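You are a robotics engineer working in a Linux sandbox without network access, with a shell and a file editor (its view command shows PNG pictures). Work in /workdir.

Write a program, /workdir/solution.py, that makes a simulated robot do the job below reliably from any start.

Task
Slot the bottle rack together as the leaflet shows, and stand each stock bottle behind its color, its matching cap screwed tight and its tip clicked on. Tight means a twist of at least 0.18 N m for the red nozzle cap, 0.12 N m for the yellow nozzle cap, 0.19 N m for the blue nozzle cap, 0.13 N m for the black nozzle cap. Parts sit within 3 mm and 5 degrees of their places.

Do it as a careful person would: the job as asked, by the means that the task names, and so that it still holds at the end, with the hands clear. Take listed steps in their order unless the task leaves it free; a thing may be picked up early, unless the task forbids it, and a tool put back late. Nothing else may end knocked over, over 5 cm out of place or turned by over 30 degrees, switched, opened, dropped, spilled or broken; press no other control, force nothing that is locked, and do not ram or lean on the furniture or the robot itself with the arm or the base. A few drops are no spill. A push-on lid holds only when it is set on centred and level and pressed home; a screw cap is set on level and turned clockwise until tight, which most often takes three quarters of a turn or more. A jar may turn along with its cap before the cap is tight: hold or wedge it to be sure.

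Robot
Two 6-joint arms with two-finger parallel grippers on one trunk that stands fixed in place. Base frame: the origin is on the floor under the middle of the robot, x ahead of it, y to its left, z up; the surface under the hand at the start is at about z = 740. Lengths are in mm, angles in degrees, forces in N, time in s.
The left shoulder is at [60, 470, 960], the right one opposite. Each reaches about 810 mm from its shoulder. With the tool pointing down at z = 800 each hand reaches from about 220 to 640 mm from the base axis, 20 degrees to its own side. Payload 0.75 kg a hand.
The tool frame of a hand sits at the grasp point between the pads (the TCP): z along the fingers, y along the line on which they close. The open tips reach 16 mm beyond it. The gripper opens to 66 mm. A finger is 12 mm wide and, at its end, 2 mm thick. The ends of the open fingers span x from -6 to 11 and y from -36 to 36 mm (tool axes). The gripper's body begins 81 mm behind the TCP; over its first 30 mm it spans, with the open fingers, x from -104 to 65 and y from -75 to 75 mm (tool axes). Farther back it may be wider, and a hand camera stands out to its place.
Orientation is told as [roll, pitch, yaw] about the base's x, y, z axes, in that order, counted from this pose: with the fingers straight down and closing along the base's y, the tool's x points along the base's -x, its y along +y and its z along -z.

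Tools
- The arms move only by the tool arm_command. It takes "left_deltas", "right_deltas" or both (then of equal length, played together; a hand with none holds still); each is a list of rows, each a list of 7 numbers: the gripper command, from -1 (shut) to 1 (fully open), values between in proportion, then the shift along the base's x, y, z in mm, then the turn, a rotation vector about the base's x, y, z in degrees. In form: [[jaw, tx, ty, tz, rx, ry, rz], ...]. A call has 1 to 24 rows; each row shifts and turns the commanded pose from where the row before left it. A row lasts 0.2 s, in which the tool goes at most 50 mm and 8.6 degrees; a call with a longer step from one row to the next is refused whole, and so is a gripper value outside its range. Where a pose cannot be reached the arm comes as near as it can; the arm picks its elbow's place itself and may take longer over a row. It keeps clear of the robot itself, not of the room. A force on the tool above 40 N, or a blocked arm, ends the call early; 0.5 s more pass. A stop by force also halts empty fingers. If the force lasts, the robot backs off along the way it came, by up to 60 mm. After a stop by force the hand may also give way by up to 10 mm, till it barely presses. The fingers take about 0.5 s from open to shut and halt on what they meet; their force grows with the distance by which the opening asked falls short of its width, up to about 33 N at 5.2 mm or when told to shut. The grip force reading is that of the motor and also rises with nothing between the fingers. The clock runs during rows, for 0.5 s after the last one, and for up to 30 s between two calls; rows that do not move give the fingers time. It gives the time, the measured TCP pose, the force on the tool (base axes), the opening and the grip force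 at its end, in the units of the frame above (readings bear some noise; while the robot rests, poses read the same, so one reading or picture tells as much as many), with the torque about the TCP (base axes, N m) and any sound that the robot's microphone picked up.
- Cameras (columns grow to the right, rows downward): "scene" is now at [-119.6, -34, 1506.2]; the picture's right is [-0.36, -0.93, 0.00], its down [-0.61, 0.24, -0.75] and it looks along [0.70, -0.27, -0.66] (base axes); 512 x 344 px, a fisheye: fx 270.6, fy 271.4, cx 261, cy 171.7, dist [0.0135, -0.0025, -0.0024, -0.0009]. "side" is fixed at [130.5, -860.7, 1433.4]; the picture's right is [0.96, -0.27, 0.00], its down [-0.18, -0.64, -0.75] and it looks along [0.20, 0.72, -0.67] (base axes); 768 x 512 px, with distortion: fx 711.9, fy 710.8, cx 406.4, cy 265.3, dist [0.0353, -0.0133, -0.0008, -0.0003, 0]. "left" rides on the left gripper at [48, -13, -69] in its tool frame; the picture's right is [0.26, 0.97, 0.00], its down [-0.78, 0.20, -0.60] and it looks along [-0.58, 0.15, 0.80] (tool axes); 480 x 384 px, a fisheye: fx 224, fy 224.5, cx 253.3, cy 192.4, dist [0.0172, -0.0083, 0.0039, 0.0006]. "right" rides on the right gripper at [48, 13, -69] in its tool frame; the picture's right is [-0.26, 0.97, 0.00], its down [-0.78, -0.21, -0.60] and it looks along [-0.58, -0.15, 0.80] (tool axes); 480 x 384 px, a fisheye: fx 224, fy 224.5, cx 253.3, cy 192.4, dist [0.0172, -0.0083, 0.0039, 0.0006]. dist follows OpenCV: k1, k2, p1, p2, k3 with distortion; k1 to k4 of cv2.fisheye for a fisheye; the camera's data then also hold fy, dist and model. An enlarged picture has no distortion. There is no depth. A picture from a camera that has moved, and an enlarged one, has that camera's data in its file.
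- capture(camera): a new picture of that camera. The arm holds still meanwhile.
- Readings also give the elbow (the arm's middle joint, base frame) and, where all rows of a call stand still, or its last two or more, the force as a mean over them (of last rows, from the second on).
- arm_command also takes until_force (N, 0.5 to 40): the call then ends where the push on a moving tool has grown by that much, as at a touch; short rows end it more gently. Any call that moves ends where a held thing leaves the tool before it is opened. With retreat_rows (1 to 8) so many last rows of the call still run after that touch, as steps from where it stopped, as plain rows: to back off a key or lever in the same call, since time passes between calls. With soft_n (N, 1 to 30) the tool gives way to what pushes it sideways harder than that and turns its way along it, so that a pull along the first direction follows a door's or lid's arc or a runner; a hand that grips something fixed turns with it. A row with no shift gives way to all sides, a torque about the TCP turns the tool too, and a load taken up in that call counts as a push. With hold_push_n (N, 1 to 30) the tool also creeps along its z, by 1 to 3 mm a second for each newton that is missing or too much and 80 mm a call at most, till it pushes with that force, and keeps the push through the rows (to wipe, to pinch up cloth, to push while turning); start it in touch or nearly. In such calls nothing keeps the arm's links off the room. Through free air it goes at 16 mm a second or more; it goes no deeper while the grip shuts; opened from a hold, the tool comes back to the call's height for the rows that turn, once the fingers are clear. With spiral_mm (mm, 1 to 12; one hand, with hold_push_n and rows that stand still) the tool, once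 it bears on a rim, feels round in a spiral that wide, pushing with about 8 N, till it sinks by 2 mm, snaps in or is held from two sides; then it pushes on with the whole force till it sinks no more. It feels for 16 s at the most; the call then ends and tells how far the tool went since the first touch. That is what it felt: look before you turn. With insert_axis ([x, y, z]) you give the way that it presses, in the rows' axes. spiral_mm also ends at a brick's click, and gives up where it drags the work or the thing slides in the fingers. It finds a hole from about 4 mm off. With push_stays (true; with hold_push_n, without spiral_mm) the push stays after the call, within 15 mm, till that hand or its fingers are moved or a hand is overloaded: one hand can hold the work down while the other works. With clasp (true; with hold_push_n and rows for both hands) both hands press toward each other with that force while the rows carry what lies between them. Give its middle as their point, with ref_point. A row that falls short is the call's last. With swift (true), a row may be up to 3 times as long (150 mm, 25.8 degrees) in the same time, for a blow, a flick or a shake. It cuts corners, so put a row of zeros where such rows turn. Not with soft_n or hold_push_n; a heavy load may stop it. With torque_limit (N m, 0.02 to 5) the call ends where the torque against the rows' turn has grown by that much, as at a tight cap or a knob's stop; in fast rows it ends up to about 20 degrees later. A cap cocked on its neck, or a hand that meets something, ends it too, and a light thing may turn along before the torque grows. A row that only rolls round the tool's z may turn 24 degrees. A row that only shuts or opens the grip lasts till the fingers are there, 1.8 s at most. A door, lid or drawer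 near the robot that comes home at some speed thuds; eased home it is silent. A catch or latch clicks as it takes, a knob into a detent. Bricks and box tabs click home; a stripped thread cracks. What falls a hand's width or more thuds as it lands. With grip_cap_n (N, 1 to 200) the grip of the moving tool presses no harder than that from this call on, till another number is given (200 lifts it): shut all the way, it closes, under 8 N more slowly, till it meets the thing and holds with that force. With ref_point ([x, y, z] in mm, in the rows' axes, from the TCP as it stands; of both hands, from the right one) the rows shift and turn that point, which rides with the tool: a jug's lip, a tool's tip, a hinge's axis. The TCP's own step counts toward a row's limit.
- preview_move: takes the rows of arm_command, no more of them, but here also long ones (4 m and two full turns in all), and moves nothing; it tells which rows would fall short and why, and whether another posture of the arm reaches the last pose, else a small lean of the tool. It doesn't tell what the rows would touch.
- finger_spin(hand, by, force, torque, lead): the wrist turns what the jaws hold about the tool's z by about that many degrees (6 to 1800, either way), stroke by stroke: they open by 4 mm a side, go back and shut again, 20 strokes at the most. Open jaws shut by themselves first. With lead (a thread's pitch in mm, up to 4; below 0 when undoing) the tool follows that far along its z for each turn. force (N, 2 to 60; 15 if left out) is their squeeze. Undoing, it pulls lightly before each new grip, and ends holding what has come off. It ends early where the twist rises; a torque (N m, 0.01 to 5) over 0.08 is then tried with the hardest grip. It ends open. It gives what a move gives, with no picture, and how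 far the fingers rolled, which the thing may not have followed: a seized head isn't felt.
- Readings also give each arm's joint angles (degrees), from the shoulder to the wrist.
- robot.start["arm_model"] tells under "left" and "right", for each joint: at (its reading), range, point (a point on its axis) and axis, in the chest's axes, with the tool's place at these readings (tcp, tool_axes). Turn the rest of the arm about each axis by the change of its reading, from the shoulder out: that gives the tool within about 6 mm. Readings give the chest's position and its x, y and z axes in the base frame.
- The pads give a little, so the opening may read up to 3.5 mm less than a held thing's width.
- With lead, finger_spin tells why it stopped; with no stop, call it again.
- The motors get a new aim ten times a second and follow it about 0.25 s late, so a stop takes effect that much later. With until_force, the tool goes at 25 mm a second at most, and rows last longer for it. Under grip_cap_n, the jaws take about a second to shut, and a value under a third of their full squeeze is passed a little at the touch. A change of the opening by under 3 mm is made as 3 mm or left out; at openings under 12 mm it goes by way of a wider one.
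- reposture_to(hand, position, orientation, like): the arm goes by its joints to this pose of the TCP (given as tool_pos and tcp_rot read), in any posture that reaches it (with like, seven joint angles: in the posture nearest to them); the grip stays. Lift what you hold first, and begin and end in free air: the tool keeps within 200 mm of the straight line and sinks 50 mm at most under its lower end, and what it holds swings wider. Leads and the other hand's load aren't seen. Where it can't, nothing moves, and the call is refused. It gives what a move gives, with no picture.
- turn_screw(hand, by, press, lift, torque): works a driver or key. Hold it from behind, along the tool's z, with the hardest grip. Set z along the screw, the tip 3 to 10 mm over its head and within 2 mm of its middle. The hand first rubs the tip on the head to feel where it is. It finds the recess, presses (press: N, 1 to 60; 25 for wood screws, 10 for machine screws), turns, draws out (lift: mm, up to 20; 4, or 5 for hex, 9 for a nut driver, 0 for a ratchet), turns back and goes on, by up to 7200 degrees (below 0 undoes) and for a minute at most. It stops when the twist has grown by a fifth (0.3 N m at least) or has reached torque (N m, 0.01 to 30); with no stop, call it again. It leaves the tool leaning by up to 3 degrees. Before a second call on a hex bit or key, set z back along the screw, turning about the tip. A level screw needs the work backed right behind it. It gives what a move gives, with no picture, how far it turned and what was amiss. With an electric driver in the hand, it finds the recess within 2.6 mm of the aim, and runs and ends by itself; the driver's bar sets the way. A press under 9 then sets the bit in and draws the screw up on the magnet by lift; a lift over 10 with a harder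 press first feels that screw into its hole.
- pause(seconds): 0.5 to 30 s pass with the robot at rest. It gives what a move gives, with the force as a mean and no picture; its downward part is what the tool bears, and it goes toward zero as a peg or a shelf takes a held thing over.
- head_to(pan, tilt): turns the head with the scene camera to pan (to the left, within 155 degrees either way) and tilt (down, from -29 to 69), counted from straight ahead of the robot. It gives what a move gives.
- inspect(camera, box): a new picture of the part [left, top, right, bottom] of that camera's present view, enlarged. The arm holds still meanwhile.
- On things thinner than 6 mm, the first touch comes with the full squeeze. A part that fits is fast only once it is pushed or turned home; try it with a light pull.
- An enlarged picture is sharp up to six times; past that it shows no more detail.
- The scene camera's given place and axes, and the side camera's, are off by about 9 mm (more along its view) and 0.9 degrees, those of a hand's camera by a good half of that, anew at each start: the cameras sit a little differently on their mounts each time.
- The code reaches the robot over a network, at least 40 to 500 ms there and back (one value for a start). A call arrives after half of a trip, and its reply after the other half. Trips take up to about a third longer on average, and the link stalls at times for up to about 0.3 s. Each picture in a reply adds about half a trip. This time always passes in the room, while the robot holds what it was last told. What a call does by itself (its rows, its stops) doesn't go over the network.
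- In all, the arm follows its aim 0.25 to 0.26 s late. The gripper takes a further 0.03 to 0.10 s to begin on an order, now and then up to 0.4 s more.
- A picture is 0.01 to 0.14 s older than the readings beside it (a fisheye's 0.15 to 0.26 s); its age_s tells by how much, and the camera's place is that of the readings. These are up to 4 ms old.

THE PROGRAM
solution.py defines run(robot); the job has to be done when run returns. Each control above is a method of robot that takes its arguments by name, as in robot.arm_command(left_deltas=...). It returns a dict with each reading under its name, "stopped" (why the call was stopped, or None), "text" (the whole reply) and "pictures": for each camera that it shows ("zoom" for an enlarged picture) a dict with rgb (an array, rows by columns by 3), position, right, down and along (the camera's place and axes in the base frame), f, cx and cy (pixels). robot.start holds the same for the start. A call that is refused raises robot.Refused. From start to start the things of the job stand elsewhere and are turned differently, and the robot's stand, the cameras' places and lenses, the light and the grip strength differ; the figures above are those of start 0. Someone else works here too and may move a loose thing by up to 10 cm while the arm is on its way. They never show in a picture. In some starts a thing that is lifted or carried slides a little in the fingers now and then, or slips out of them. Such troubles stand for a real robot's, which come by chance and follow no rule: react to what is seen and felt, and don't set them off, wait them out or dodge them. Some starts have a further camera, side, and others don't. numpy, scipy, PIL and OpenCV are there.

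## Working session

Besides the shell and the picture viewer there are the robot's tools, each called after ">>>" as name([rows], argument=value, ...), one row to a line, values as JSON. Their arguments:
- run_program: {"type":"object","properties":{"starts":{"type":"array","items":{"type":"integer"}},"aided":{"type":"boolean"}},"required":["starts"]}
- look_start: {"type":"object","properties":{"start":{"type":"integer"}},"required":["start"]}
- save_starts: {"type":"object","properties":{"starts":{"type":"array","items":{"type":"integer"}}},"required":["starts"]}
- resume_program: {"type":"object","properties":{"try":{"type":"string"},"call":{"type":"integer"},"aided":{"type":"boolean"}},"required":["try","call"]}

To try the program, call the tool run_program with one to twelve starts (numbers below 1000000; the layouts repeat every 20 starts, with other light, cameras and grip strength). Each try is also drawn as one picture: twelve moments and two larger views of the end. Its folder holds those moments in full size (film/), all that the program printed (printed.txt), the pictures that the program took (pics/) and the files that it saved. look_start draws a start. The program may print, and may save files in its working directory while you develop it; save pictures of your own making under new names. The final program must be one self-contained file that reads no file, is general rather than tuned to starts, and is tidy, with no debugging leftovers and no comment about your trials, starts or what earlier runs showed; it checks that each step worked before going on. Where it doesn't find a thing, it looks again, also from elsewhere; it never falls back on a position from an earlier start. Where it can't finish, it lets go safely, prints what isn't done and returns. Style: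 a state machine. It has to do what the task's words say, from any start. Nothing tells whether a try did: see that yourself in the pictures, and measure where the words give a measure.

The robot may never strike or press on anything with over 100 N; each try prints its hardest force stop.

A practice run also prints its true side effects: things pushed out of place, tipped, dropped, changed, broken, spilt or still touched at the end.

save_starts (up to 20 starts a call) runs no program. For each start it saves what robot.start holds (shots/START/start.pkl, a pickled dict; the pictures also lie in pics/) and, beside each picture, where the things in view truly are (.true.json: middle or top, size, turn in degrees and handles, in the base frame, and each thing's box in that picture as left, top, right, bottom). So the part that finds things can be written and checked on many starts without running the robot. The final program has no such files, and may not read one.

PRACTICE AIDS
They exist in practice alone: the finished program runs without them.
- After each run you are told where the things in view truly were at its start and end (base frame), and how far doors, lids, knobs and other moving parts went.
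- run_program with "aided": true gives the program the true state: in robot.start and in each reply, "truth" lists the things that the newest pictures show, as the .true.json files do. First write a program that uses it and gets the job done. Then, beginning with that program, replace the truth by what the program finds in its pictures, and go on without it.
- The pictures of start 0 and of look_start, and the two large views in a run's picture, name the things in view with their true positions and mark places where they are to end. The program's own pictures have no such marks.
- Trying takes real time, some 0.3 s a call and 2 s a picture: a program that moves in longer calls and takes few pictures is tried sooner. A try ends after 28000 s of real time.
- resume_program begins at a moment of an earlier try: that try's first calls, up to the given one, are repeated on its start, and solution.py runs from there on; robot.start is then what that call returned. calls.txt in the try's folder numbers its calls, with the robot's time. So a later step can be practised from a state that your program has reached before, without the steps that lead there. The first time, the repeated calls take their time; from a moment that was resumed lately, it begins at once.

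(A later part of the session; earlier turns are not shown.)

```bash
cd /workdir && cat src/g_plan.py
```

```text
# ---------------------------------------------------------------- planning

PAD = vec(FINGER_MIDDLE, 0, 8)
# How far above its place a thing is first brought.
ENTRY = {"base": 12.0, "divider": 75.0, "rail": 75.0, "bottle": 68.0, "cap": 30.0, "tip": 32.0}
# Where round things are held: height, how far from the fingers' ends, width there, and a cost.
WAISTS = {"bottle": [(74, 11, 46.8, 0), (100, 5.5, 26.0, 5)], "cap": [(7.5, 5, 32.4, 0)], "tip": [(12, 6, 12.5, 0)]}
AROUND, APART, CRUISE = 18.0, 12.0, 900.0
# A bottle is lifted by its cap and held from the side; the hand on the cap sweeps drums (radius, from what height).
LIFT, SIDE_GRIP, STAND_OFF = 45.0, 52.0, 75.0
TURNING_HAND = np.array([(34, 0), (55, 40), (69, 80), (80, 89), (116, 98)], float)
LOOSE_CAP, TIGHT_CAP, TIP_SEAT = BOTTLE_HEIGHT - 7.0, BOTTLE_HEIGHT - 12.0, 18.5
Grip = collections.namedtuple("Grip", "cost T width")
Plan = collections.namedtuple("Plan", "cost arm grip width spin goal")


def hand_balls(T, opening):
    """The hand's balls at the tool pose T, the more generous the farther from the fingers' ends."""
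    beads = hand_beads(round(opening))
    return np.c_[apply(T, beads[:, :3]), beads[:, 3] + 0.05 * (FINGER_END - beads[:, 2])]


def load_balls(T, shape):
    points = apply(T, shape.points[::max(1, len(shape.points) // 150)])
    return np.c_[points, np.zeros(len(points))]


def pinch(point, R, depth):
    """The pose, in the tool's frame, of a thing whose `point` lies between the pads, `depth` from their ends."""
    return inv(pose(point, R) @ pose((-FINGER_MIDDLE, 0, depth - FINGER_END)))


def grips(thing):
    """The ways to hold a thing."""
    if thing.round:
        leans = (0, 15, 25, 32, 40) if thing.stands else (0, 10, 20, 35, 45, 50, 55, 60, 70, 90)
        return [Grip(cost + 0.12 * abs(lean) + 2 * (lean < 0), pinch((0, 0, height), tool_rotation(0, lean), depth), width)
                for height, depth, width, cost in WAISTS[thing.kind] for lean in sorted({*leans, *(-lean for lean in leans)})]
    places = {"base": [(x, HALF_SPAN, RACK_TOP - 8, 0.06 * abs(x)) for x in (-85.5, -28.5, 28.5, 85.5)],
              "divider": [(11, 0, DIVIDER_HEIGHT - 5, 0)],
              "rail": [(x, 0, RAIL_HEIGHT - 8, 0) for x in (-26, 26)]}[thing.kind]
    return [Grip(cost + 0.4 * abs(lean), pinch(point, tool_rotation(yaw, lean), 12), 6.0)
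            for *point, cost in places for yaw in (0, 180) for lean in (0, -12, 12, -24, 24)]


def spins(thing, T):
    """The turns about its own axis after which a thing at T can be taken with level jaws."""
    if not thing.round:
        return [np.eye(4)]
    if T[2, 2] > 0.99:
        return [pose(R=rot_z(angle)) for angle in range(0, 360, 15)]
    return [pose(R=rot_z(heading(T[2, :2]) + angle)) for angle in (0, 180)]


def laid_out(x, y, yaw, local):
    """For arrays of places and headings, where the local points come to lie on the table."""
    flat = (x + 1j * y)[..., None] + np.exp(1j * np.radians(yaw))[..., None] * (np.array(local) @ (1, 1j))
    return np.stack([flat.real, flat.imag, np.full(flat.shape, TABLE_TOP)], -1)


class Planner:
    """Chooses grasps, places and paths that the arms can manage without touching anything."""

    def __init__(self, scene, left, right):
        self.scene, self.left, self.right, self.arms = scene, left, right, (left, right)

    def awkwardness(self, arm, T, rise, opening, without=(), slack=0.0):
        """A cost for coming down by `rise` to the tool pose T; `slack` eats into the safety margins."""
        q = arm.solve(T)
        cost = arm.strain(q, slack)
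        if cost < math.inf:
            cost = max(cost, arm.strain(arm.solve(shifted(T, UP * rise), q), slack) / 2)
        if cost < math.inf:
            floor, gap = self.scene.clearance(hand_balls(T, opening), without)
            cost = cost + 1.5 * max(0, 6 - gap) if min(floor, gap) > 0.3 - slack / 2 else math.inf
        return cost

    def off_the_floor(self, T, grip):
        """The grip on a thing at T, moved up until the fingers' ends are clear of what it rests on."""
        tool = T @ inv(grip)
        ends = apply(tool, [(x, 0, FINGER_END) for x in (-1, 9)])
        return inv(shifted(tool, UP * max(0, self.scene.table.floor(T[:3, 3]) + 2 - ends[:, 2].min()))) @ T

    def grasp(self, thing, goals, by=()):
        """The cheapest way for an arm to take the thing and bring it to one of the goals, or None.
        `by` are poses that the thing has to pass through."""
        best = None
        for arm, (cost, nominal, width) in itertools.product(self.arms, sorted(grips(thing), key=lambda grip: grip.cost)):
            if best is not None and cost > best.cost:
                continue
            takes = []
            for spin in spins(thing, thing.T):
                grip = self.off_the_floor(thing.T @ spin, nominal)
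                takes.append((self.awkwardness(arm, thing.T @ spin @ inv(grip), 45, width + AROUND), grip, spin))
            taking, grip, spin = min(takes, key=lambda item: item[0])
            if taking < math.inf and arm.route([T @ inv(grip) for T in by], near=arm.solve(thing.T @ spin @ inv(grip))) is not None:
                placing, goal = self.placing(arm, thing, grip, width, goals)
                if cost + taking + placing < (best.cost if best else math.inf):
                    best = Plan(cost + taking + placing, arm, grip, width, spin, goal)
        return best

    def placing(self, arm, thing, grip, width, goals, slack=0.0):
        """The cost and pose of the handiest goal for a thing held with that grip."""
        choices = [goal @ spin for goal in goals for spin in spins(thing, goal)]
        return min(((self.awkwardness(arm, T @ inv(grip), ENTRY[thing.kind], width + APART, [thing], slack), T) for T in choices),
                   key=lambda item: item[0], default=(math.inf, None))

    def free_places(self, thing, rest):
        """Poses in which the thing could rest that way on bare table near the middle, with room for a hand around it."""
        table = self.scene.table
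        yaws = [0] if thing.round and rest[2, 2] > 0.9 else np.arange(0, 360, 45)
        x, y, yaw = np.meshgrid(np.arange(270.0, 620, 15), np.arange(-420.0, 540, 15), yaws)
        footprint = laid_out(x, y, yaw, load_balls(rest, thing.shape)[::6, :2])
        fits = (table.room(footprint).min(-1) > 6) & (table.before_leaflet(footprint).min(-1) > 70)
        rack = [other for other in self.scene.known if other.lineage[0] is self.scene.base]
        places = []
        for k in sorted(np.flatnonzero(fits), key=lambda k: math.dist((x.flat[k], y.flat[k]), TABLE_MIDDLE[:2])):
            T = pose((x.flat[k], y.flat[k], TABLE_TOP), rot_z(yaw.flat[k])) @ rest
            if all(np.linalg.norm(deviation(T, U)) > 44 for U in places):
                balls = load_balls(T, thing.shape)[::3]
                beside_rack = min(other.shape.gap(apply(inv(other.T), balls[:, :3])).min() for other in rack) if rack else 100
                if beside_rack > 70 and self.scene.clearance(balls, [thing])[1] > 35:
                    places.append(T)
            if len(places) == 10:
                break
        return places

    def stopovers(self, thing, rest, goal):
        """The best free places from which the thing, resting that way, can be taken to the goal."""
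        own, found = thing.own, []
        for thing.own in self.free_places(thing, rest):
            plan = self.grasp(thing, [goal])
            found += [(plan.cost, thing.own)] if plan else []
        thing.own = own
        return [T for cost, T in found if cost < min(cost for cost, _ in found) + 8]

    def side_grip(self, T):
        """The handiest pose and joint angles of the right hand for holding a bottle at T from behind the rack,
        under the left hand; or None."""
        arm, options = self.right, []
        lifted = [thing for thing in self.scene.known if np.linalg.norm((thing.T - T)[:2, 3]) < 10 and thing.round]
        for lean, askew in itertools.product((79, 83, 87), range(-16, 17, 4)):
            yaw = heading(self.scene.base.T[:3, 1]) + 180 + askew
            tool = pose(T[:3, 3]) @ inv(pinch((0, 0, SIDE_GRIP), tool_rotation(yaw, lean), 6))
            waiting = tool @ pose((0, 0, -STAND_OFF))
            balls = np.vstack([hand_balls(tool, 55), hand_balls(waiting, 55)])
            beside, above = np.linalg.norm(balls[:, :2] - T[:2, 3], axis=1), balls[:, 2] - T[2, 3] - TIGHT_CAP
            apart = (box_gap(np.dstack([beside - TURNING_HAND[:, :1], TURNING_HAND[:, 1:] - above])) - balls[:, 3]).min()
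            gap = min(apart, *self.scene.clearance(balls, lifted))
            for bend in (1, -1) if gap > -1 else ():
                like = bend * np.eye(6)[4]
                strain = max(arm.strain(arm.solve(U, like)) for U in (tool, waiting))
                options.append((strain + 8 * (bend * arm.q[4] < 0) + 0.3 * abs(askew) + 2 * max(0, 12 - gap), tool, arm.solve(waiting, like)))
        cost, *best = min(options, key=lambda option: option[0], default=[math.inf])
        return best if cost < math.inf else None

    def gap_at(self, arm, q):
        T = arm.tool(q)
        balls = hand_balls(T, max(arm.read("opening"), (arm.jaw + 1) * FULL_OPENING / 2))
        if arm.held:
            balls = np.vstack([balls, load_balls(T @ arm.grip, arm.held.shape)])
        theirs = hand_balls((self.left if arm is self.right else self.right).tool(), FULL_OPENING)
        apart = np.linalg.norm(balls[:, None, :3] - theirs[:, :3], axis=2) - balls[:, 3:] - theirs[:, 3]
        return min(apart.min(), *self.scene.clearance(balls))

    def raised(self, arm, q, height):
        """Joint angles with the tool lifted to that height, drawn toward the shoulder if need be."""
        T = arm.tool(q)
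        if T[2, 3] > height - 5:
            return q
        inward = unit((arm.chain.shoulder - T[:3, 3]) * (1, 1, 0))
        for pull in range(0, 200, 15):
            higher = arm.solve(shifted(T, UP * (height - T[2, 3]) + pull * inward), q)
            if arm.strain(higher) < math.inf:
                return higher
        return q - (0, math.degrees((height - T[2, 3]) / 500), 0, 0, 0, 0)

    def travel(self, arm, T, like=None):
        """Takes the tool to T by the joints, as high over the things as it has to."""
        start, end = arm.q, arm.solve(T, like)
        if end is None:
            raise Trouble(f"the {arm.name} arm can't reach {T[:3, 3].round()}")
        needed = min(22.0, self.gap_at(arm, start) - 1.5, self.gap_at(arm, end) - 1.5)
        low = min(arm.tool()[2, 3], T[2, 3])
        if not arm.held and np.linalg.norm((arm.tool() - T)[:2, 3]) > 120:
            low = max(low, CRUISE)
        ways = []
        for height in low + np.arange(0, 330, 30):
            corners = [start, self.raised(arm, start, height), self.raised(arm, end, height), end]
            ways.append((min(self.least_gap(arm, a, b) for a, b in zip(corners, corners[1:])), corners))
            if ways[-1][0] > needed:
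                break
        gap, corners = max(ways, key=lambda way: way[0])
        if gap < min(needed, 3):
            raise Trouble(f"the {arm.name} arm finds no free way to {T[:3, 3].round()}")
        arm.follow([q for before, q in zip(corners, corners[1:]) if np.abs(q - before).max() > 0.01 for _ in range(2)] or [end])
        if np.abs(arm.q - end).max() > 15:
            note("  astray", arm.q.round(), end.round())  # dev
            arm.repost(T, end)

    def least_gap(self, arm, first, last):
        length = np.abs((last - first) * (10, 10, 8, 4, 4, 2.5)).max()
        return min((self.gap_at(arm, first + (last - first) * way / length) for way in np.arange(20, length, 20)), default=math.inf)

    def vantage(self, arm, point, distance, spin=0.0, lean=0.0, toward=0.0):
        """A free tool pose from which the hand's camera looks down on the point, or None."""
        bearing = heading(point - arm.chain.shoulder)
        for further, reach in itertools.product((0, 40), (0, 15, -15, 30)):
            R = rot_z(bearing) @ rot_y(-reach) @ rot_z(toward) @ rot_y(-lean) @ rot_z(spin - toward) @ DOWN
            T = pose(point - 30 * R[:, 0] - (distance + further) * R[:, 2], R)
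            if arm.strain(arm.solve(T)) < 20 and min(self.scene.clearance(hand_balls(T, FULL_OPENING))) > 25:
                return T
        return None

    def rack_costs(self, x, y, yaw):
        """How badly the rack would stand at these places: the left arm has to reach straight down on all of it
        from the rail's side, the right one has to reach its cells from above and behind, and it needs bare table."""
        def beyond(reach, local, arm):
            away = np.linalg.norm((laid_out(x, y, yaw, local) - arm.chain.shoulder)[..., :2], axis=-1)
            return np.maximum(0, away.max(-1) - reach)

        table, left, right = self.scene.table, self.left, self.right
        cells, stations = [(at, 0) for at in CELLS.values()], [(at, 0) for at in STATIONS]
        wrists = [(at, 197) for at in CELLS.values()]
        nearest = laid_out(x, y, yaw, [(at, 197 + STAND_OFF) for at in CELLS.values()])[..., 0].min(-1)
        room = table.room(laid_out(x, y, yaw, list(itertools.product(np.linspace(-132, 132, 7), (-48, 0, 48))))).min(-1)
        ahead = table.before_leaflet(laid_out(x, y, yaw, stations + wrists)).min(-1)
        outward = np.degrees(np.arctan2(y - left.chain.shoulder[1], x - left.chain.shoulder[0]))
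        return (0.3 * beyond(600, cells, right) + 1.5 * beyond(700, cells, right) + 3.0 * beyond(535, wrists, right)
                + 1.5 * np.maximum(0, PLATFORM_FRONT + 10 - nearest)
                + 1.0 * beyond(550, stations, left) + 3.0 * beyond(555, cells, left) + 0.4 * np.abs(wrap(yaw + 90 - outward))
                + 2.0 * np.maximum(0, 14 - room) + 200 * (room < 1) + 1.0 * np.maximum(0, 95 - ahead))

    def rack_places(self):
        """Poses for the rack's base with their costs, best first."""
        x, y, yaw = np.meshgrid(np.arange(260.0, 640, 10), np.arange(-120.0, 320, 10), np.arange(0.0, 360, 7.5))
        costs = self.rack_costs(x, y, yaw)
        places = []
        for k in np.argsort(costs, axis=None)[:3000]:
            T = pose((x.flat[k], y.flat[k], TABLE_TOP), rot_z(yaw.flat[k]))
            if all(np.linalg.norm(deviation(T, U) * (1, 1, 1, 2, 2, 2)) > 28 for _, U in places):
                places.append((costs.flat[k], T))
            if len(places) == 16:
                break
        return places

    def sweep(self, start, end):
        """Poses by which the base, lifted a little, gets from start to end clear of the other things; or None."""
        base = self.scene.base
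        turning = wrap(heading(end[:3, 0]) - heading(start[:3, 0]))
        middle = (start[:3, 3] + end[:3, 3]) / 2
        riders = [thing for thing in self.scene.known if base in thing.lineage]
        for detour in [(0, 0)] + [(r * math.cos(a), r * math.sin(a)) for r in (30, 60) for a in np.arange(8) * math.pi / 4]:
            poses = [pose(start[:3, 3] * (1 - s) ** 2 + (middle + 2 * vec(*detour, 0)) * 2 * s * (1 - s) + end[:3, 3] * s ** 2 + UP * ENTRY["base"],
                          rot_z(turning * s) @ start[:3, :3]) for s in np.linspace(0, 1, 13)]
            gaps = [self.scene.clearance(load_balls(T, BASE), riders)[1] for T in poses]
            if min(gaps) > min(15, gaps[0] - 2, gaps[-1] - 2):
                return poses
        return None
```

```bash
cd /workdir && cat src/h_skills.py
```

```text
# ---------------------------------------------------------------- handling

PRESS, SWAY = 3.5, 2.2
TIGHT = {"red": 0.18, "yellow": 0.12, "blue": 0.19, "black": 0.13}


class Fitting:
    """Guides the thing in an arm's hand relative to its seat on a host. Offsets are along the seat's
    axes; it tilts about the point `pivot` along the seat's x."""

    def __init__(self, scene, arm, host, seat, pivot=0.0):
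        self.scene, self.arm, self.host, self.seat, self.pivot = scene, arm, host, seat, pivot

    @property
    def frame(self):
        return self.host.T @ self.seat @ pose((self.pivot, 0, 0))

    def tool(self, height, along=0.0, across=0.0, roll=0.0, pitch=0.0, yaw=0.0):
        offset = pose((along, across, height), rot_z(yaw) @ rot_y(pitch) @ rot_x(roll))
        return self.frame @ offset @ pose((-self.pivot, 0, 0)) @ inv(self.arm.grip)

    @property
    def offset(self):
        return deviation(inv(self.frame) @ self.arm.load @ pose((self.pivot, 0, 0)), np.eye(4))

    @property
    def height(self):
        return self.offset[2]

    def go(self, height, pace=5.0, touching=False, **offsets):
        self.arm.move(self.tool(height, **offsets), pace=pace, touching=touching)
        note("  go", round(height, 1), *(f"{k[:2]}{v:.1f}" for k, v in offsets.items()), self.offset.round(1), self.arm.read("force"))  # dev

    def wriggle(self, height, **offsets):
        """Goes down to that height, rocking across the seat so that a plate does not jam in its slots."""
        levels = np.arange(self.height - 3, height + 1, -3.0)
        rocking = [self.tool(level, across=SWAY * (-1) ** k, **offsets) for k, level in enumerate(levels)]
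        self.arm.move(*rocking, self.tool(height, **offsets), pace=3, touching=True)
        note("  wriggle", round(height, 1), *(f"{k[:2]}{v:.1f}" for k, v in offsets.items()), self.offset.round(1), self.arm.read("force"))  # dev

    def sway(self, high, low, **offsets):
        """Sinks slowly while going to and fro along the seat, so that a corner finds its gap before it bears on anything."""
        turns = [self.tool(level, along=4 * (-1) ** k, **offsets) for k, level in enumerate(np.linspace(high, low + 1, 6))]
        self.arm.move(self.tool(high, along=-4, **offsets), *turns, self.tool(low, **offsets), pace=3, touching=True)
        note("  sway", round(high, 1), round(low, 1), self.offset.round(1), self.arm.read("force"))  # dev

    def work_down(self, goal, ways):
        """Goes down step by step, on to the next of the offsets whenever the thing binds. Returns whether it got there."""
        for offsets in ways:
            before = math.inf
            while goal < self.height < before - 1.5:
                before = self.height
                self.go(max(before - 6, -PRESS), 2.5, True, along=self.offset[0] / 2, **offsets)
        return self.height <= goal

    def look(self):
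        self.scene.confirm(self.arm, self.host)

    def hover(self, height, within=0.5, **offsets):
        """Lines the thing up at that height, by sight."""
        for _ in range(3):
            self.go(height + 2, **offsets)
            aim = self.tool(height, **offsets)
            self.look()
            if np.linalg.norm(deviation(self.tool(height, **offsets), aim)) < 3:
                break
        self.arm.settle(self.tool(height, **offsets), within, apply(self.arm.grip, (self.pivot, 0, 0)))
        note("  hover", self.offset.round(1))  # dev

    def feel(self, level, steps):
        """Bears lightly on an edge at that level and goes through the offsets until the thing drops past it."""
        self.go(level - PRESS, 2.5, True, **steps[0])
        for offsets in steps:
            if self.height < level - 4.2:
                return True
            self.go(min(self.height, level + 1) - PRESS, 1.0, True, **offsets)
        return self.height < level - 4.2


class Hands:
    """What the arms can do with the parts."""

    def __init__(self, link, scene):
        self.link, self.scene = link, scene
        self.left, self.right = self.arms = Arm(link, "left"), Arm(link, "right")
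        self.planner = Planner(scene, *self.arms)

    @staticmethod
    def parking(arm):
        side = math.copysign(1, arm.chain.shoulder[1])
        return pose(arm.chain.shoulder + (140, 290 * side, 140), tool_rotation(40 * side))

    def park(self, arm):
        if np.linalg.norm(arm.tool()[:3, 3] - self.parking(arm)[:3, 3]) > 40:
            self.planner.travel(arm, self.parking(arm))

    def travel(self, arm, T):
        self.park(self.right if arm is self.left else self.left)
        self.planner.travel(arm, T)

    def look_down_on(self, point, distance, spins):
        """Yields an arm each time that its camera has been brought over the point."""
        for spin in spins:
            for arm in sorted(self.arms, key=lambda arm: (np.linalg.norm(point - arm.chain.shoulder) + 0.3 * np.linalg.norm(point - arm.tool()[:3, 3]))):
                T = self.planner.vantage(arm, point, distance, spin)
                if T is not None and not arm.held:
                    arm.jaw = 1.0
                    self.travel(arm, T)
                    yield arm
                    break

    def examine(self, thing):
        """Takes a close look from above, to tell how a thing stands or lies."""
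        middle, across = thing.middle, thing.T[:3, 1] * (1, 1, 0) * (not thing.round)
        aside = math.copysign(75, across @ (TABLE_MIDDLE - middle)) * across
        for arm in self.look_down_on(middle + aside, 55 + 0.8 * thing.shape.radius, (0, 70, -70)):
            view = arm.picture()
            thing.forget()
            if self.scene.spot(view, arm.camera(view), [thing], [middle], 22 + 0.2 * thing.shape.radius, 0.45, [arm.fingers()]):
                body = self.scene.look(arm, thing)[thing]
                if body.seen >= 8 and body.agreement > (0.7 if thing.kind == "tip" else 0.5):
                    return
        thing.decoys.append(middle)
        raise Lost(thing)

    def review(self, thing, arm=None):
        """Measures a thing that sits on another, from more sides if need be. Returns whether it was seen."""
        arms = itertools.chain([arm] if arm else [], self.look_down_on(thing.middle, 75 + 0.5 * thing.shape.radius, (0, 80, -80)))
        return any(convincing(self.scene.look(arm, thing)[thing]) for arm in arms)

    def take(self, thing, plan):
        """Takes hold of the thing and lifts it free. Returns False if it lies too far off for the plan."""
        arm, planned = plan.arm, thing.T

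        def tool(height):
            return shifted(thing.T @ plan.spin @ inv(plan.grip), UP * height)

        arm.jaw = jaw_for(plan.width + AROUND)
        self.travel(arm, tool(65 if thing.kind == "bottle" else 45))
        for height, shift, pace in ((16, 4, 12), (0, 1.5, 7)):
            self.scene.confirm(arm, thing, shift)
            if np.linalg.norm(deviation(thing.T, planned)) > 12:
                arm.move(shifted(arm.tool(), UP * (30 - height)), pace=12)
                return False
            arm.move(tool(height), pace=pace)
        arm.settle(tool(0), 0.6, PAD)
        self.shut(arm, thing, plan.width)
        between = inv(arm.tool()) @ thing.T @ plan.spin
        thing.forget()
        arm.held = thing
        arm.grip = arm.first_grip = shifted(plan.grip, (apply(between @ inv(plan.grip), PAD) - PAD) * (1, 0, 1))
        arm.move(shifted(arm.tool(), UP * (12 if thing.kind == "base" else 18)), pace=4)
        if thing.kind != "base":
            arm.move(shifted(arm.tool(), UP * 30), pace=15)
        return True

    @staticmethod
    def shut(arm, thing, width):
        arm.width = width
        arm.set_opening(0)
        note("  shut", thing.name, arm.read("opening"), arm.read("grip_force"))  # dev
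        if not arm.grips:
            raise Trouble(f"the fingers did not close on the {thing.name}")

    @staticmethod
    def let_go(arm, rise):
        arm.relax()
        arm.set_opening(arm.width + APART)
        arm.held = None
        arm.move(shifted(arm.tool(), UP * 20), pace=7)
        if rise > 20:
            arm.move(shifted(arm.tool(), UP * (rise - 20)), pace=20)

    def withdraw(self, arm):
        """Backs a hand off from whatever it is at, with its load if it has one."""
        if not arm.held:
            arm.set_opening(max(arm.read("opening") + 10, 24))
        T = arm.tool()
        if T[2, 2] > -0.4 and not arm.held:
            arm.move(T @ pose((0, 0, -STAND_OFF)), pace=10)
        else:
            arm.move(arm.tool(self.planner.raised(arm, arm.q, min(T[2, 3] + 70, 960))), pace=12)

    def set_down(self, arm, T):
        """Lowers the thing in the hand to the pose T on the table and leaves it there."""
        thing = arm.held
        arm.move(shifted(T, UP * 6) @ inv(arm.grip), pace=10)
        arm.move(shifted(T, -UP * 2) @ inv(arm.grip), pace=2.5, touching=True)
        thing.rest(levelled(arm.load, T))
        self.let_go(arm, 55)
        self.scene.confirm(arm, thing, shift=4)

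    def carry_base(self, arm, way):
        arm.move(*[T @ inv(arm.grip) for T in way[1:]], pace=20)
        self.set_down(arm, shifted(way[-1], -UP * ENTRY["base"]))

    def put_aside(self, arm, places=()):
        """Puts the thing in the hand down on one of the places, or else on any free one, standing if it can."""
        thing = arm.held
        self.scene.look(arm)
        for choice in itertools.chain([places], (self.planner.free_places(thing, rest) for rest in thing.rests())):
            cost, goal = self.planner.placing(arm, thing, arm.grip, arm.width, choice)
            if cost < math.inf:
                self.travel(arm, shifted(goal, UP * 30) @ inv(arm.grip))
                return self.set_down(arm, goal)
        raise Trouble(f"there is no place to put the {thing.name} down")

    def approach(self, arm, host, seat, height, pivot=0.0, **offsets):
        """Brings the thing in the hand over its seat, turned as suits the arm."""
        thing = arm.held
        cost, goal = self.planner.placing(arm, thing, arm.grip, arm.width, [host.T @ seat])
        if cost == math.inf:
            cost, goal = self.planner.placing(arm, thing, arm.grip, arm.width, [host.T @ seat], slack=4.0)
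        if cost == math.inf:
            raise Awkward(f"the {thing.name} can't be brought to its place as it is held")
        fit = Fitting(self.scene, arm, host, inv(host.T) @ goal, pivot)
        self.travel(arm, fit.tool(height, **offsets))
        fit.look()
        return fit

    def leave_on(self, fit, seat, rise):
        fit.arm.held.mount(fit.host, seat)
        self.let_go(fit.arm, rise)

    def slot_divider(self, arm, seat):
        """Halves a divider into the wall. Its short end goes into the wall's slot; tilted, so that
        one corner of its notch hangs low, it then sways down until the notch catches the wall."""
        top, notch, tilted = 53.0, 27.3, dict(along=-6, pitch=-9)
        fit = self.approach(arm, self.scene.base, seat, top + 28, HALF_SPAN, along=-6)
        self.enter_slots(fit, top, -6)
        for _ in range(2):
            fit.go(notch + 9, **tilted)
            fit.look()
            fit.go(notch + 3, **tilted)
            fit.go(notch - 2.5, 2.5, True, **tilted)
            level = fit.height
            if level < notch + 4:
                fit.sway(level + 2, level - 4, pitch=-9)
                if fit.height < level - 1.5 and fit.work_down(level - 9, [dict(pitch=pitch) for pitch in (-2, 2, -5, 5)]):
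                    return self.press_home(fit, seat, [dict(pitch=pitch, yaw=yaw) for pitch, yaw in ((0, 0), (2, 2), (-2, -2), (0, 0))])
            fit.go(notch + 6, along=fit.offset[0], pitch=-3)
        raise Awkward("the divider's notch does not catch the wall")

    def press_home(self, fit, seat, ways):
        fit.go(fit.height - 1, 4)
        fit.look()
        fit.work_down(1.5, ways)
        self.leave_on(fit, seat, 55)

    def slot_rail(self, arm, seat):
        """Halves the rail into the dividers: its low end is slid along till the first notch catches."""
        top, notch, way = 50.0, 22.0, -math.copysign(1, inv(arm.grip)[0, 3])
        fit = self.approach(arm, self.scene.base, seat, top + 28, along=-3 * way)
        self.enter_slots(fit, top, -3 * way)
        fit.pivot = -way * STATIONS[-1]
        for attempt in range(4):
            tilted = dict(along=-way * (2.5 + attempt % 2), pitch=-5.0 * way)
            fit.wriggle(notch + 9, **tilted)
            fit.look()
            fit.wriggle(notch + 3, **tilted)
            if self.catch_dividers(fit, notch, way, **tilted):
                return self.press_home(fit, seat, [dict(across=y) for y in (0, 2, -2, 0)])
        raise Trouble("the rail's notches do not catch the dividers")

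    @staticmethod
    def enter_slots(fit, top, along):
        arm = fit.arm
        side = min((1, -1), key=lambda s: arm.strain(arm.solve(fit.tool(top, roll=6 * s))))
        for _ in range(4):
            fit.hover(top + 7, 1.0, along=along, across=1.5 * side, roll=6 * side)
            if fit.feel(top, [dict(along=along, across=side * y, roll=6 * side) for y in np.arange(1.5, -10, -1.5)]):
                return fit.go(fit.height - 1, 4, along=along)
        raise Trouble(f"the {arm.held.name} does not enter its slot")

    @staticmethod
    def catch_dividers(fit, notch, way, along, pitch):
        """The rail gives in the fingers, so its low end is swept at a set height; then it is levelled and shaken in."""
        fit.go(notch - PRESS, 2.5, True, along=along, pitch=pitch)
        for x in (2, 5, 8):
            fit.go(notch - PRESS, 1.0, True, along=way * x, pitch=pitch)
        fit.go(notch - 9, 2.5, True, along=way * 3, pitch=0.6 * pitch)
        fit.go(notch - 9, 2.5, True, along=way * 3, pitch=0.2 * pitch)
        fit.pivot, low_end = 0.0, fit.pivot
        if fit.feel(notch - 2, [dict(along=way * x) for x in (2, 0, -3, -6, 0, 3, 6)]):
            return True
        fit.pivot = low_end
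        return False

    def lower_into(self, arm, host, seat, mouth, within):
        """Lowers a round thing into or onto its host, whose mouth is that far above the seat."""
        fit = self.approach(arm, host, seat, mouth + 25)
        for attempt in range(6):
            nudge = dict(zip(("along", "across"), 1.2 * (attempt > 1) * rot_z(90 * attempt)[:2, 0]))
            fit.hover(mouth + 5, within, **nudge)
            fit.go(mouth - 7, 2.5, True, **nudge)
            if fit.height < mouth - 2.5:
                return fit
        raise Trouble(f"the {arm.held.name} does not go into its place")

    def stand_in(self, arm, seat):
        fit = self.lower_into(arm, self.scene.base, seat, RACK_TOP - FLOOR_TOP, 0.7)
        fit.go(8, 8)
        fit.go(-2.5, 4, True)
        self.leave_on(fit, seat, 62)

    def set_on(self, arm, bottle, seat):
        fit = self.lower_into(arm, bottle, seat, BOTTLE_HEIGHT - LOOSE_CAP, 0.5)
        fit.go(-2.5, 5, True)
        self.leave_on(fit, seat, 45)

    def click_on(self, arm, cap, seat):
        self.link.sounds.clear()
        fit = self.lower_into(arm, cap, seat, CAP_HEIGHT - TIP_SEAT, 0.4)
        fit.go(2, 2.5)
        for force in (4, 8, 12, 16, 21, 26, 32):
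            if not self.link.heard("snap", "click") and fit.height > -3.5:
                arm.send([arm.bearing(arm.solve(fit.tool(min(fit.height, 3) - 2), arm.q), force)] * 3)
                note("  press", force, fit.offset.round(1), arm.read("force"))  # dev
        if not self.link.heard("snap", "click"):
            raise Trouble(f"the {arm.held.name} does not click on")
        self.leave_on(fit, seat, 40)


class Capping:
    """The left hand's work from straight above on a cap that sits on a bottle in the rack."""

    def __init__(self, hands, cap):
        self.hands, self.scene, self.arm = hands, hands.scene, hands.left
        self.cap, self.bottle = cap, cap.host

    def over(self, height):
        at = self.cap.T[:3, 3]
        return pose(at + UP * (FINGER_END + 1 + height), tool_rotation(heading(at - self.arm.chain.shoulder) + 130))

    def arrive(self):
        self.arm.jaw = jaw_for(32.4 + APART)
        self.hands.planner.travel(self.arm, self.over(48))
        self.scene.confirm(self.arm, self.cap, shift=4)

    def grip_cap(self):
        self.arm.move(self.over(18), pace=12)
        self.scene.confirm(self.arm, self.cap, shift=1.5)
        self.arm.move(self.over(0), pace=6)
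        self.arm.settle(self.over(0), 0.6, PAD * (0, 0, 1))
        self.hands.shut(self.arm, self.cap, 32.4)

    @property
    def astray(self):
        """The way from the middle of the cell to the bottle."""
        return (self.bottle.T[:3, 3] - apply(self.scene.base.T, (CELLS[self.bottle.colour], 0, 0))) * (1, 1, 0)

    def stand_at(self, home):
        """Lowers the bottle until the tool is at `home`, and lets go."""
        arm = self.arm
        T = pose(home, arm.tool()[:3, :3])
        arm.move(shifted(T, UP * 6), pace=7)
        arm.settle(shifted(T, UP * 4), 0.6, PAD, tries=3)
        arm.move(shifted(T, -UP * 2), pace=3, touching=True)
        self.bottle.put(shifted(self.bottle.T, -self.astray))
        self.hands.let_go(arm, 45)

    def centre(self):
        self.grip_cap()
        home = self.arm.tool()[:3, 3] - self.astray
        self.arm.move(shifted(self.arm.tool(), UP * 6), pace=3)
        self.stand_at(home)


class Screwing(Capping):
    """The left hand runs a cap down, then lifts its bottle by it, so that the right hand can hold the
    bottle from the side while the cap is turned tight."""

    def __init__(self, hands, cap):
        super().__init__(hands, cap)
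        self.holder, self.clockwise = hands.right, self.arm.chain.side * np.eye(6)[5]
        lifted = shifted(self.bottle.T, UP * LIFT)
        side = hands.planner.side_grip(lifted)
        if side is None:
            raise Trouble(f"the {self.bottle.name} can't be held from the side")
        self.side, self.posture = shifted(side[0], -lifted[:3, 3]), side[1]
        note("side", self.posture.round())  # dev

    def beside(self, back, lift=0.0):
        return shifted(self.side, self.bottle.T[:3, 3] + UP * lift) @ pose((0, 0, -back))

    @property
    def twist(self):
        return abs(self.arm.read("ft_torque")[2])

    def take_places(self):
        self.holder.jaw = jaw_for(55)
        if np.abs(self.holder.q - self.posture).max() > 45:
            self.hands.park(self.arm)
        self.hands.planner.travel(self.holder, self.beside(STAND_OFF, LIFT), self.posture)
        self.arrive()

    def run_down(self):
        """Turns stroke by stroke until the cap sinks no more. Returns the twist that the wrist's friction shows."""
        arm = self.arm
        for stroke in range(6):
            self.grip_cap()
            q, heights, twists = arm.q, [], []
            for angle in (5, 70, 140, 210, 280):
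                arm.send([arm.bearing(q + angle * self.clockwise, 20)] * 2)
                heights.append(arm.tool()[2, 3])
                twists.append(self.twist)
            note("  stroke", self.cap.seat[:3, 3].round(1), (np.array(heights) - heights[0]).round(1), twists, arm.read("opening"))  # dev
            self.hands.let_go(arm, 20)
            self.cap.seat = shifted(self.cap.seat, UP * (heights[-1] - heights[0]))
            arm.follow([arm.q + (q - arm.q) * self.clockwise ** 2] * 2)
            self.scene.confirm(arm, self.cap)
            if heights[2] - heights[-1] < 0.7 and self.cap.seat[2, 3] < TIGHT_CAP + 2.5:
                return float(np.median(twists[1:]))
        raise Trouble(f"the {self.cap.name} does not run down its thread")

    def tighten(self, friction):
        arm, holder, bottle = self.arm, self.holder, self.bottle
        self.grip_cap()
        seat, low = bottle.seat, arm.tool()
        home = low[:3, 3] - self.astray
        try:
            arm.move(shifted(low, UP * LIFT), pace=7)
            bottle.put(shifted(bottle.T, (arm.tool() - low)[:3, 3]))
            self.hold()
            self.turn_tight(friction)
        finally:
            bottle.seat = seat
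            arm.relax()
            holder.set_opening(55)
            holder.move(self.beside(STAND_OFF, LIFT), pace=10)
            self.stand_at(home)

    def hold(self):
        for back, shift in ((35, 4), (0, 1.5)):
            self.scene.confirm(self.holder, self.bottle, shift)
            self.holder.move(self.beside(back), pace=8)
        self.holder.settle(self.beside(0), 0.8, PAD)
        self.hands.shut(self.holder, self.bottle, 46.8)

    def turn_tight(self, friction):
        arm, tight = self.arm, TIGHT[self.cap.colour]
        q, angle, twists, ample = arm.q, 0.0, [0.0], friction + 1.5 * tight + 0.05
        while angle < 200 and arm.grips:
            angle += 2.5 if twists[-1] > friction + 0.06 or angle < 5 else 5.0
            arm.send([arm.lead(q) + angle * self.clockwise] * 2)
            twists.append(self.twist)
            note("  turn", angle, round((arm.q - q) @ self.clockwise, 1), twists[-1], round(ample, 2), self.holder.read("ft_torque")[2], arm.read("opening"))  # dev
            if twists[-1] > ample + 0.12 or np.mean(twists[-2:]) > ample or min(twists[-8:]) > friction + 1.2 * tight:
                return
        raise Trouble(f"the {self.cap.name} does not get tight")
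```

```bash
cd /workdir && cat src/f_scene.py && sed -n 1,130p src/e_world.py
```

```text
HEAD_SPAN = (170, -560), (780, 760)
PLATFORM_FRONT, PLATFORM_TOP, SHOULDERS, SHOULDER_RADIUS = 172.0, 848.0, vec(60, 470), 70.0
GRIP_SPREAD, SLID_SPREAD = vec(1.0, 0.3, 1.0, 0.5, 1.5, 0.5), vec(4, 0.4, 5, 1, 10, 1)
SEAT_SPREAD = {"divider": vec(1, 1, 3, 1.5, 1.5, 1), "rail": vec(1, 1, 3, 1.5, 1.5, 1), "bottle": vec(1.5, 1.5, 0.7, 0.7, 0.7, 0.1),
               "cap": vec(0.7, 0.7, 3, 3, 3, 0.1), "tip": vec(0.5, 0.5, 3, 3, 3, 0.1)}
FAST_SPREAD = vec(0.4, 0.4, 0.6, 0.7, 0.7, 0.1)
# Below what agreement a thing may have slid in the fingers; the rail is seen too edgewise to tell.
SLIDE_SUSPECTED = {"rail": 0.0, "tip": 1.1}
Fit = collections.namedtuple("Fit", "camera bodies free slid")


def convincing(body):
    return body.seen >= 12 and body.agreement > 0.5


def refuted(body):
    return body.seen >= 25 and body.agreement < 0.3


def sagged(grip, shape):
    """The grip after the thing has slid down a little and swung its weight toward the fingers' line."""
    return nudged(grip, vec(0, 0, 5, 0, -np.clip(apply(grip, shape.middle)[0] - PAD[0], -7, 7), 0), PAD)


class Scene:
    """The parts of the job and the table that they stand on."""

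    def __init__(self):
        self.base, self.rail = Thing("base", None, BASE), Thing("rail", None, RAIL)
        self.dividers = [Thing("divider", None, DIVIDER) for _ in STATIONS]
        self.bottles, self.caps, self.tips = ({colour: Thing(kind, colour, shapes[colour]) for colour in COLORS}
                                              for kind, shapes in (("bottle", BOTTLE), ("cap", CAP), ("tip", TIP)))
        self.things = [self.base, *self.dividers, self.rail, *self.bottles.values(), *self.caps.values(), *self.tips.values()]
        self.table = None

    @property
    def known(self):
        return [thing for thing in self.things if thing.known]

    def bodies(self, apart=()):
        """A body for each thing that can move by itself or is listed, with what it carries."""
        units = [thing for thing in self.known if thing.host is None or thing.kind == "bottle" or thing in apart]
        return {thing: Body(thing.parts(units), thing.T) for thing in units}

    def clearance(self, balls, without=()):
        """The least gap from the balls to the table, and that to everything else."""
        centres, radii = balls[:, :3], balls[:, 3]
        platform = box_gap((centres[:, ::2] - (PLATFORM_FRONT, PLATFORM_TOP))[None])
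        shoulder = np.hypot(centres[:, 0] - SHOULDERS[0], np.abs(centres[:, 1]) - SHOULDERS[1]) - SHOULDER_RADIUS
        gap = (np.minimum.reduce([self.table.before_leaflet(centres), platform, shoulder]) - radii).min()
        for thing in self.known:
            if thing not in without:
                near = np.linalg.norm(centres - thing.middle, axis=1) - radii < thing.shape.radius + min(gap, 40)
                if near.any():
                    gap = min(gap, (thing.shape.gap(apply(inv(thing.T), centres[near])) - radii[near]).min())
        return (centres[:, 2] - radii - self.table.floor(centres)).min(), gap

    def spot(self, view, camera, things, centres, reach, least, others=(), rests=slice(None)):
        """Looks in one view for things of one shape around the centres; those found come to rest there."""
        first = things[0]
        spots = spots_around(np.mean(centres, 0), np.ptp(centres, axis=0)[:2] / 2 + reach, first)
        if np.isscalar(reach):
            spots = spots[np.linalg.norm(spots[:, None] - np.array(centres)[:, :2], axis=2).min(1) < reach]
        spots = np.c_[spots, np.full(len(spots), TABLE_TOP if first.kind == "base" else MAT_TOP)]
        if self.table is not None and first.kind != "base":
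            spots[:, 2] = self.table.floor(spots)
            spots = spots[self.table.before_leaflet(spots) > 0]
        for decoy in first.decoys:
            spots = spots[np.linalg.norm(spots[:, :2] - decoy[:2], axis=1) > 20]
        found = find(view, camera, first, spots, [*self.bodies().values(), *others], first.rests()[rests], len(things))
        note("spot", first.name, [(round(v, 2), T[:3, 3].round().tolist(), round(T[2, 2])) for v, T in found])  # dev
        for thing, (verdict, T) in zip(things, found):
            if verdict > least:
                thing.rest(T)
        return all(thing.known for thing in things)

    def look(self, arm, *targets, shift=2.5):
        """Measures the targets, what carries them and the thing in the hand, all as the hand sees them.
        Returns the fitted body of each."""
        view = arm.picture()
        expected, tool = arm.camera(view), arm.tool()
        chain = list(dict.fromkeys(thing for target in targets for thing in target.lineage))
        for thing in chain:
            if thing.host is None:
                thing.own = levelled(thing.own, thing.resting)
        doubt = self.joint_doubt(chain, shift)

        def attempt(starts, wander=False, slide=False, sag=False):
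            units = self.bodies(chain)
            free, joint = [units.pop(thing) for thing in chain], doubt
            for body, T in zip(free, starts):
                body.T, body.spread = T, np.ones(6)
            groups = [(range(len(chain)), covariance(footing_spread(8, 4)))] if wander else []
            if arm.held:
                grip = sagged(arm.first_grip, arm.held.shape) if sag else arm.first_grip
                free.append(Body(arm.held.parts(), tool @ grip, np.ones(6), rides=True))
                lever = tool[:3, :3] @ (grip[:3, 3] - PAD)
                joint = block_diag(doubt, covariance(SLID_SPREAD if slide else GRIP_SPREAD * (1 + sag), tool[:3, :3], lever))
                groups += [([len(chain)], joint[-6:, -6:])] if slide else []
            bodies = free + [body for thing, body in units.items() if in_sight(view, expected, thing.T, thing.shape, 450)] + [arm.fingers()]
            for group, spread in groups:
                pivot = bodies[group[0]].T[:3, 3]
                step, _ = search(view, expected, patches(view, expected, bodies, group), pivot, spread)
                for k in group:
                    bodies[k].T = nudged(bodies[k].T, step, pivot)
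            camera, _ = refine([view], expected, bodies, joint, (10, 6, 4, 2.5))
            return Fit(camera, bodies, free, slide or sag)

        starts = [[thing.T for thing in chain]] + [[T] for thing in chain if len(chain) == 1 for T in thing.lookalikes()]
        best = max(map(attempt, starts), key=lambda fit: matched(fit.free))
        fits = [best]  # dev
        if any(body.agreement < 0.7 for body in best.free[:len(chain)]):
            wider = [attempt(start, wander=True) for start in starts]
            fits += wider  # dev
            best = max([best] + wider, key=lambda fit: matched(fit.free) + 8 * (fit is best))
        if arm.held and best.free[-1].agreement < SLIDE_SUSPECTED.get(arm.held.kind, 0.9):
            start = [expected @ inv(best.camera) @ body.T for body in best.free[:len(chain)]]
            slid = max(attempt(start, slide=True), attempt(start, sag=True), key=lambda fit: matched(fit.free[-1:]))
            fits += [slid]  # dev
            if slid.free[-1].agreement > best.free[-1].agreement + 0.06 and matched(slid.free[-1:]) > matched(best.free[-1:]):
                best = slid
        seen(self, arm, view, best, expected, chain, fits)  # dev
        found = dict(zip(chain + [arm.held], best.free))
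        for thing in chain:
            if any(convincing(found[other]) for other in chain if thing in other.lineage):
                thing.put(expected @ inv(best.camera) @ found[thing].T)
        if arm.held and convincing(found[arm.held]):
            arm.grip = arm.eye() @ inv(best.camera) @ found[arm.held].T
            arm.first_grip = arm.grip if best.slid else arm.first_grip
        compare(self, arm, chain)  # dev
        return found

    @staticmethod
    def joint_doubt(chain, shift):
        """The covariance of the camera and of things that move along with what carries them."""
        spreads = [covariance(footing_spread(shift, shift / 2) if thing.host is None else
                              FAST_SPREAD if thing.fast and thing.kind != "bottle" else SEAT_SPREAD[thing.kind]) for thing in chain]
        links = np.eye(6 * len(chain))
        for (i, thing), (j, host) in itertools.product(enumerate(chain), repeat=2):
            if host in thing.lineage[:-1]:
                links[6 * i:6 * i + 6, 6 * j:6 * j + 6] = np.eye(6)
                links[6 * i:6 * i + 3, 6 * j + 3:6 * j + 6] = np.radians(np.cross(np.eye(3), thing.T[:3, 3] - host.T[:3, 3])).T
        return block_diag(2 * CAMERA_SLACK, links @ block_diag(*spreads) @ links.T) if chain else 2 * CAMERA_SLACK

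    def confirm(self, arm, target, shift=2.5):
        """Measures the target, or at least what carries it; raises Lost where the picture tells otherwise."""
        found = self.look(arm, target, shift=shift)
        for thing in target.lineage:
            above = [found[other] for other in target.lineage if thing in other.lineage]
            if not any(map(convincing, above)) and (thing.host is None or refuted(found[thing])):
                raise Lost(thing)


# ---------------------------------------------------------------- what stands where

TABLE_TOP, MAT_TOP = 740.0, 748.0
TABLE_MIDDLE = vec(380, 0, TABLE_TOP)
PLANAR = [0, 1, 5]
CAMERA_SLACK = np.diag(vec(0.5, 0.5, 0.5, 0.15, 0.15, 0.15) ** 2)


def levelled(T, before):
    """The pose T with the height and tilt that the thing had before."""
    change = T[:3, :3] @ before[:3, :3].T
    return pose((T[0, 3], T[1, 3], before[2, 3]), rot_z(heading(change[:, 0])) @ before[:3, :3])


def covariance(spread, R=np.eye(3), lever=np.zeros(3)):
    """The covariance, in the base axes, of a pose that shifts along and turns about the axes R,
    which meet `lever` away from it."""
    axes = block_diag(R, R)
    axes[:3, 3:] = np.radians(np.cross(R.T, lever)).T
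    return axes @ np.diag(np.square(spread)) @ axes.T


class Thing:
    """A part of the job. It rests by itself at `own`, or sits on a host at `seat`."""

    def __init__(self, kind, colour, shape):
        self.kind, self.colour, self.shape = kind, colour, shape
        self.name = f"{colour} {kind}" if colour else kind
        self.round = isinstance(shape, Turned)
        self.own = self.resting = self.host = self.seat = self.last_seen = None
        self.riders, self.decoys, self.fast = [], [], False

    @property
    def T(self):
        return self.own if self.host is None else self.host.T @ self.seat

    @property
    def middle(self):
        return apply(self.T, self.shape.middle)

    @property
    def stands(self):
        return self.T[2, 2] > 0.9

    @property
    def known(self):
        return self.host.known if self.host else self.own is not None

    @property
    def lineage(self):
        """What carries it, from the table up, and itself."""
        return (self.host.lineage if self.host else []) + [self]

    def put(self, T):
        if self.host is None:
            self.own = T
        else:
            self.seat = inv(self.host.T) @ T

    def rest(self, T):
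        self.forget()
        self.own = self.resting = T

    def mount(self, host, seat):
        self.forget()
        self.host, self.seat = host, seat
        host.riders.append(self)

    def forget(self):
        if self.known:
            self.last_seen = self.middle
        if self.host is not None:
            self.host.riders.remove(self)
        self.own, self.host, self.fast = None, None, False

    def lookalikes(self):
        """Poses that are easily taken for the present one."""
        if self.host is None and (self.kind == "divider" or self.round and not self.stands):
            return [nudged(self.T, vec(0, 0, 0, 0, 0, 180), self.middle)]
        return []

    def parts(self, without=()):
        """Its shape and those of all that it carries."""
        return [(self.shape, np.eye(4))] + [(shape, rider.seat @ place) for rider in self.riders if rider not in without
                                            for shape, place in rider.parts(without)]

    def rests(self):
        """The ways in which it can rest on a level top, with its middle over the origin; standing first."""
        ways = [np.eye(3)] + ([rot_y(90)] if self.round else [] if self.kind == "base" else [rot_x(90), rot_x(-90)])
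        return [pose(np.r_[-(R @ self.shape.middle)[:2], -round((self.shape.points @ R[2]).min() - 0.2) if k else 0], R)
                for k, R in enumerate(ways)]


class Table:
    """A map of the bare table top and of the leaflet behind the work, made from a view from the head."""

    CELL, LOW, HIGH = 3.0, vec(150, -600), vec(820, 780)

    def __init__(self, view, camera, things):
        xs, ys = (np.arange(self.LOW[k], self.HIGH[k], self.CELL) for k in (0, 1))
        grid = np.dstack([*np.meshgrid(xs, ys, indexing="ij"), np.full((len(xs), len(ys)), TABLE_TOP)])
        uv = view.project(apply(inv(camera), grid))
        looks = view.sample(cv2.GaussianBlur(view.features, (0, 0), 1.2), uv)
        base = next(thing for thing in things if thing.kind == "base")
        covered = view.sample(hidden_by(view, camera, [Body(base.shape, base.T)], 4).astype(np.float32), uv)[..., 0]
        reach = base.shape.gap(apply(inv(base.T), grid.reshape(-1, 3))).reshape(uv.shape[:2])
        under = ((cv2.dilate(covered, np.ones((5, 5))) > 0) & (reach < 60)) | (reach < 18)
        miss = looks - np.median(looks[~under & (reach < 70)], axis=0)
        change = cv2.morphologyEx(looks, cv2.MORPH_GRADIENT, np.ones((3, 3))).max(-1)
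        even = change < max(0.075, 2.5 * np.median(change[~under & (reach < 70)]))
        bare = even & (np.hypot(miss[..., 0], miss[..., 1]) < 0.09) & (miss[..., 2] > -0.55) & view.shows(uv)
        bare = cv2.morphologyEx((bare | under).astype(np.uint8), cv2.MORPH_OPEN, np.ones((7, 7)))
        _, labels = cv2.connectedComponents(bare, connectivity=4)
        bare = (labels == np.bincount(labels[reach < 10]).argmax()).astype(np.uint8)
        self.bare = cv2.dilate(cv2.morphologyEx(bare, cv2.MORPH_CLOSE, np.ones((9, 9))), np.ones((3, 3))) > 0
        self.space = self.CELL * (cv2.distanceTransform(np.pad(self.bare, 1).astype(np.uint8), cv2.DIST_L2, 5)[1:-1, 1:-1] - 0.5)
        last = median_filter(xs[-1 - self.bare[::-1].argmax(0)] * self.bare.any(0), 9)
        foot = np.flatnonzero((last > base.T[0, 3] + 30) & (np.abs(np.roll(last, 6) - np.roll(last, -6)) < 24))
        self.far = np.full(len(ys), self.HIGH[0])
        if len(foot):
            nearest = foot[np.abs(ys[:, None] - ys[foot]).argmin(1)]
            self.far = np.where(np.abs(ys - ys[nearest]) < 150, last[nearest], self.far)
        for thing in things:
            beside = np.abs(ys - thing.middle[1]) < 40
            self.far[beside] = np.maximum(self.far[beside], thing.middle[0] + 35)

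    def index(self, points):
        cell = np.rint((np.asarray(points)[..., :2] - self.LOW) / self.CELL).astype(int)
```

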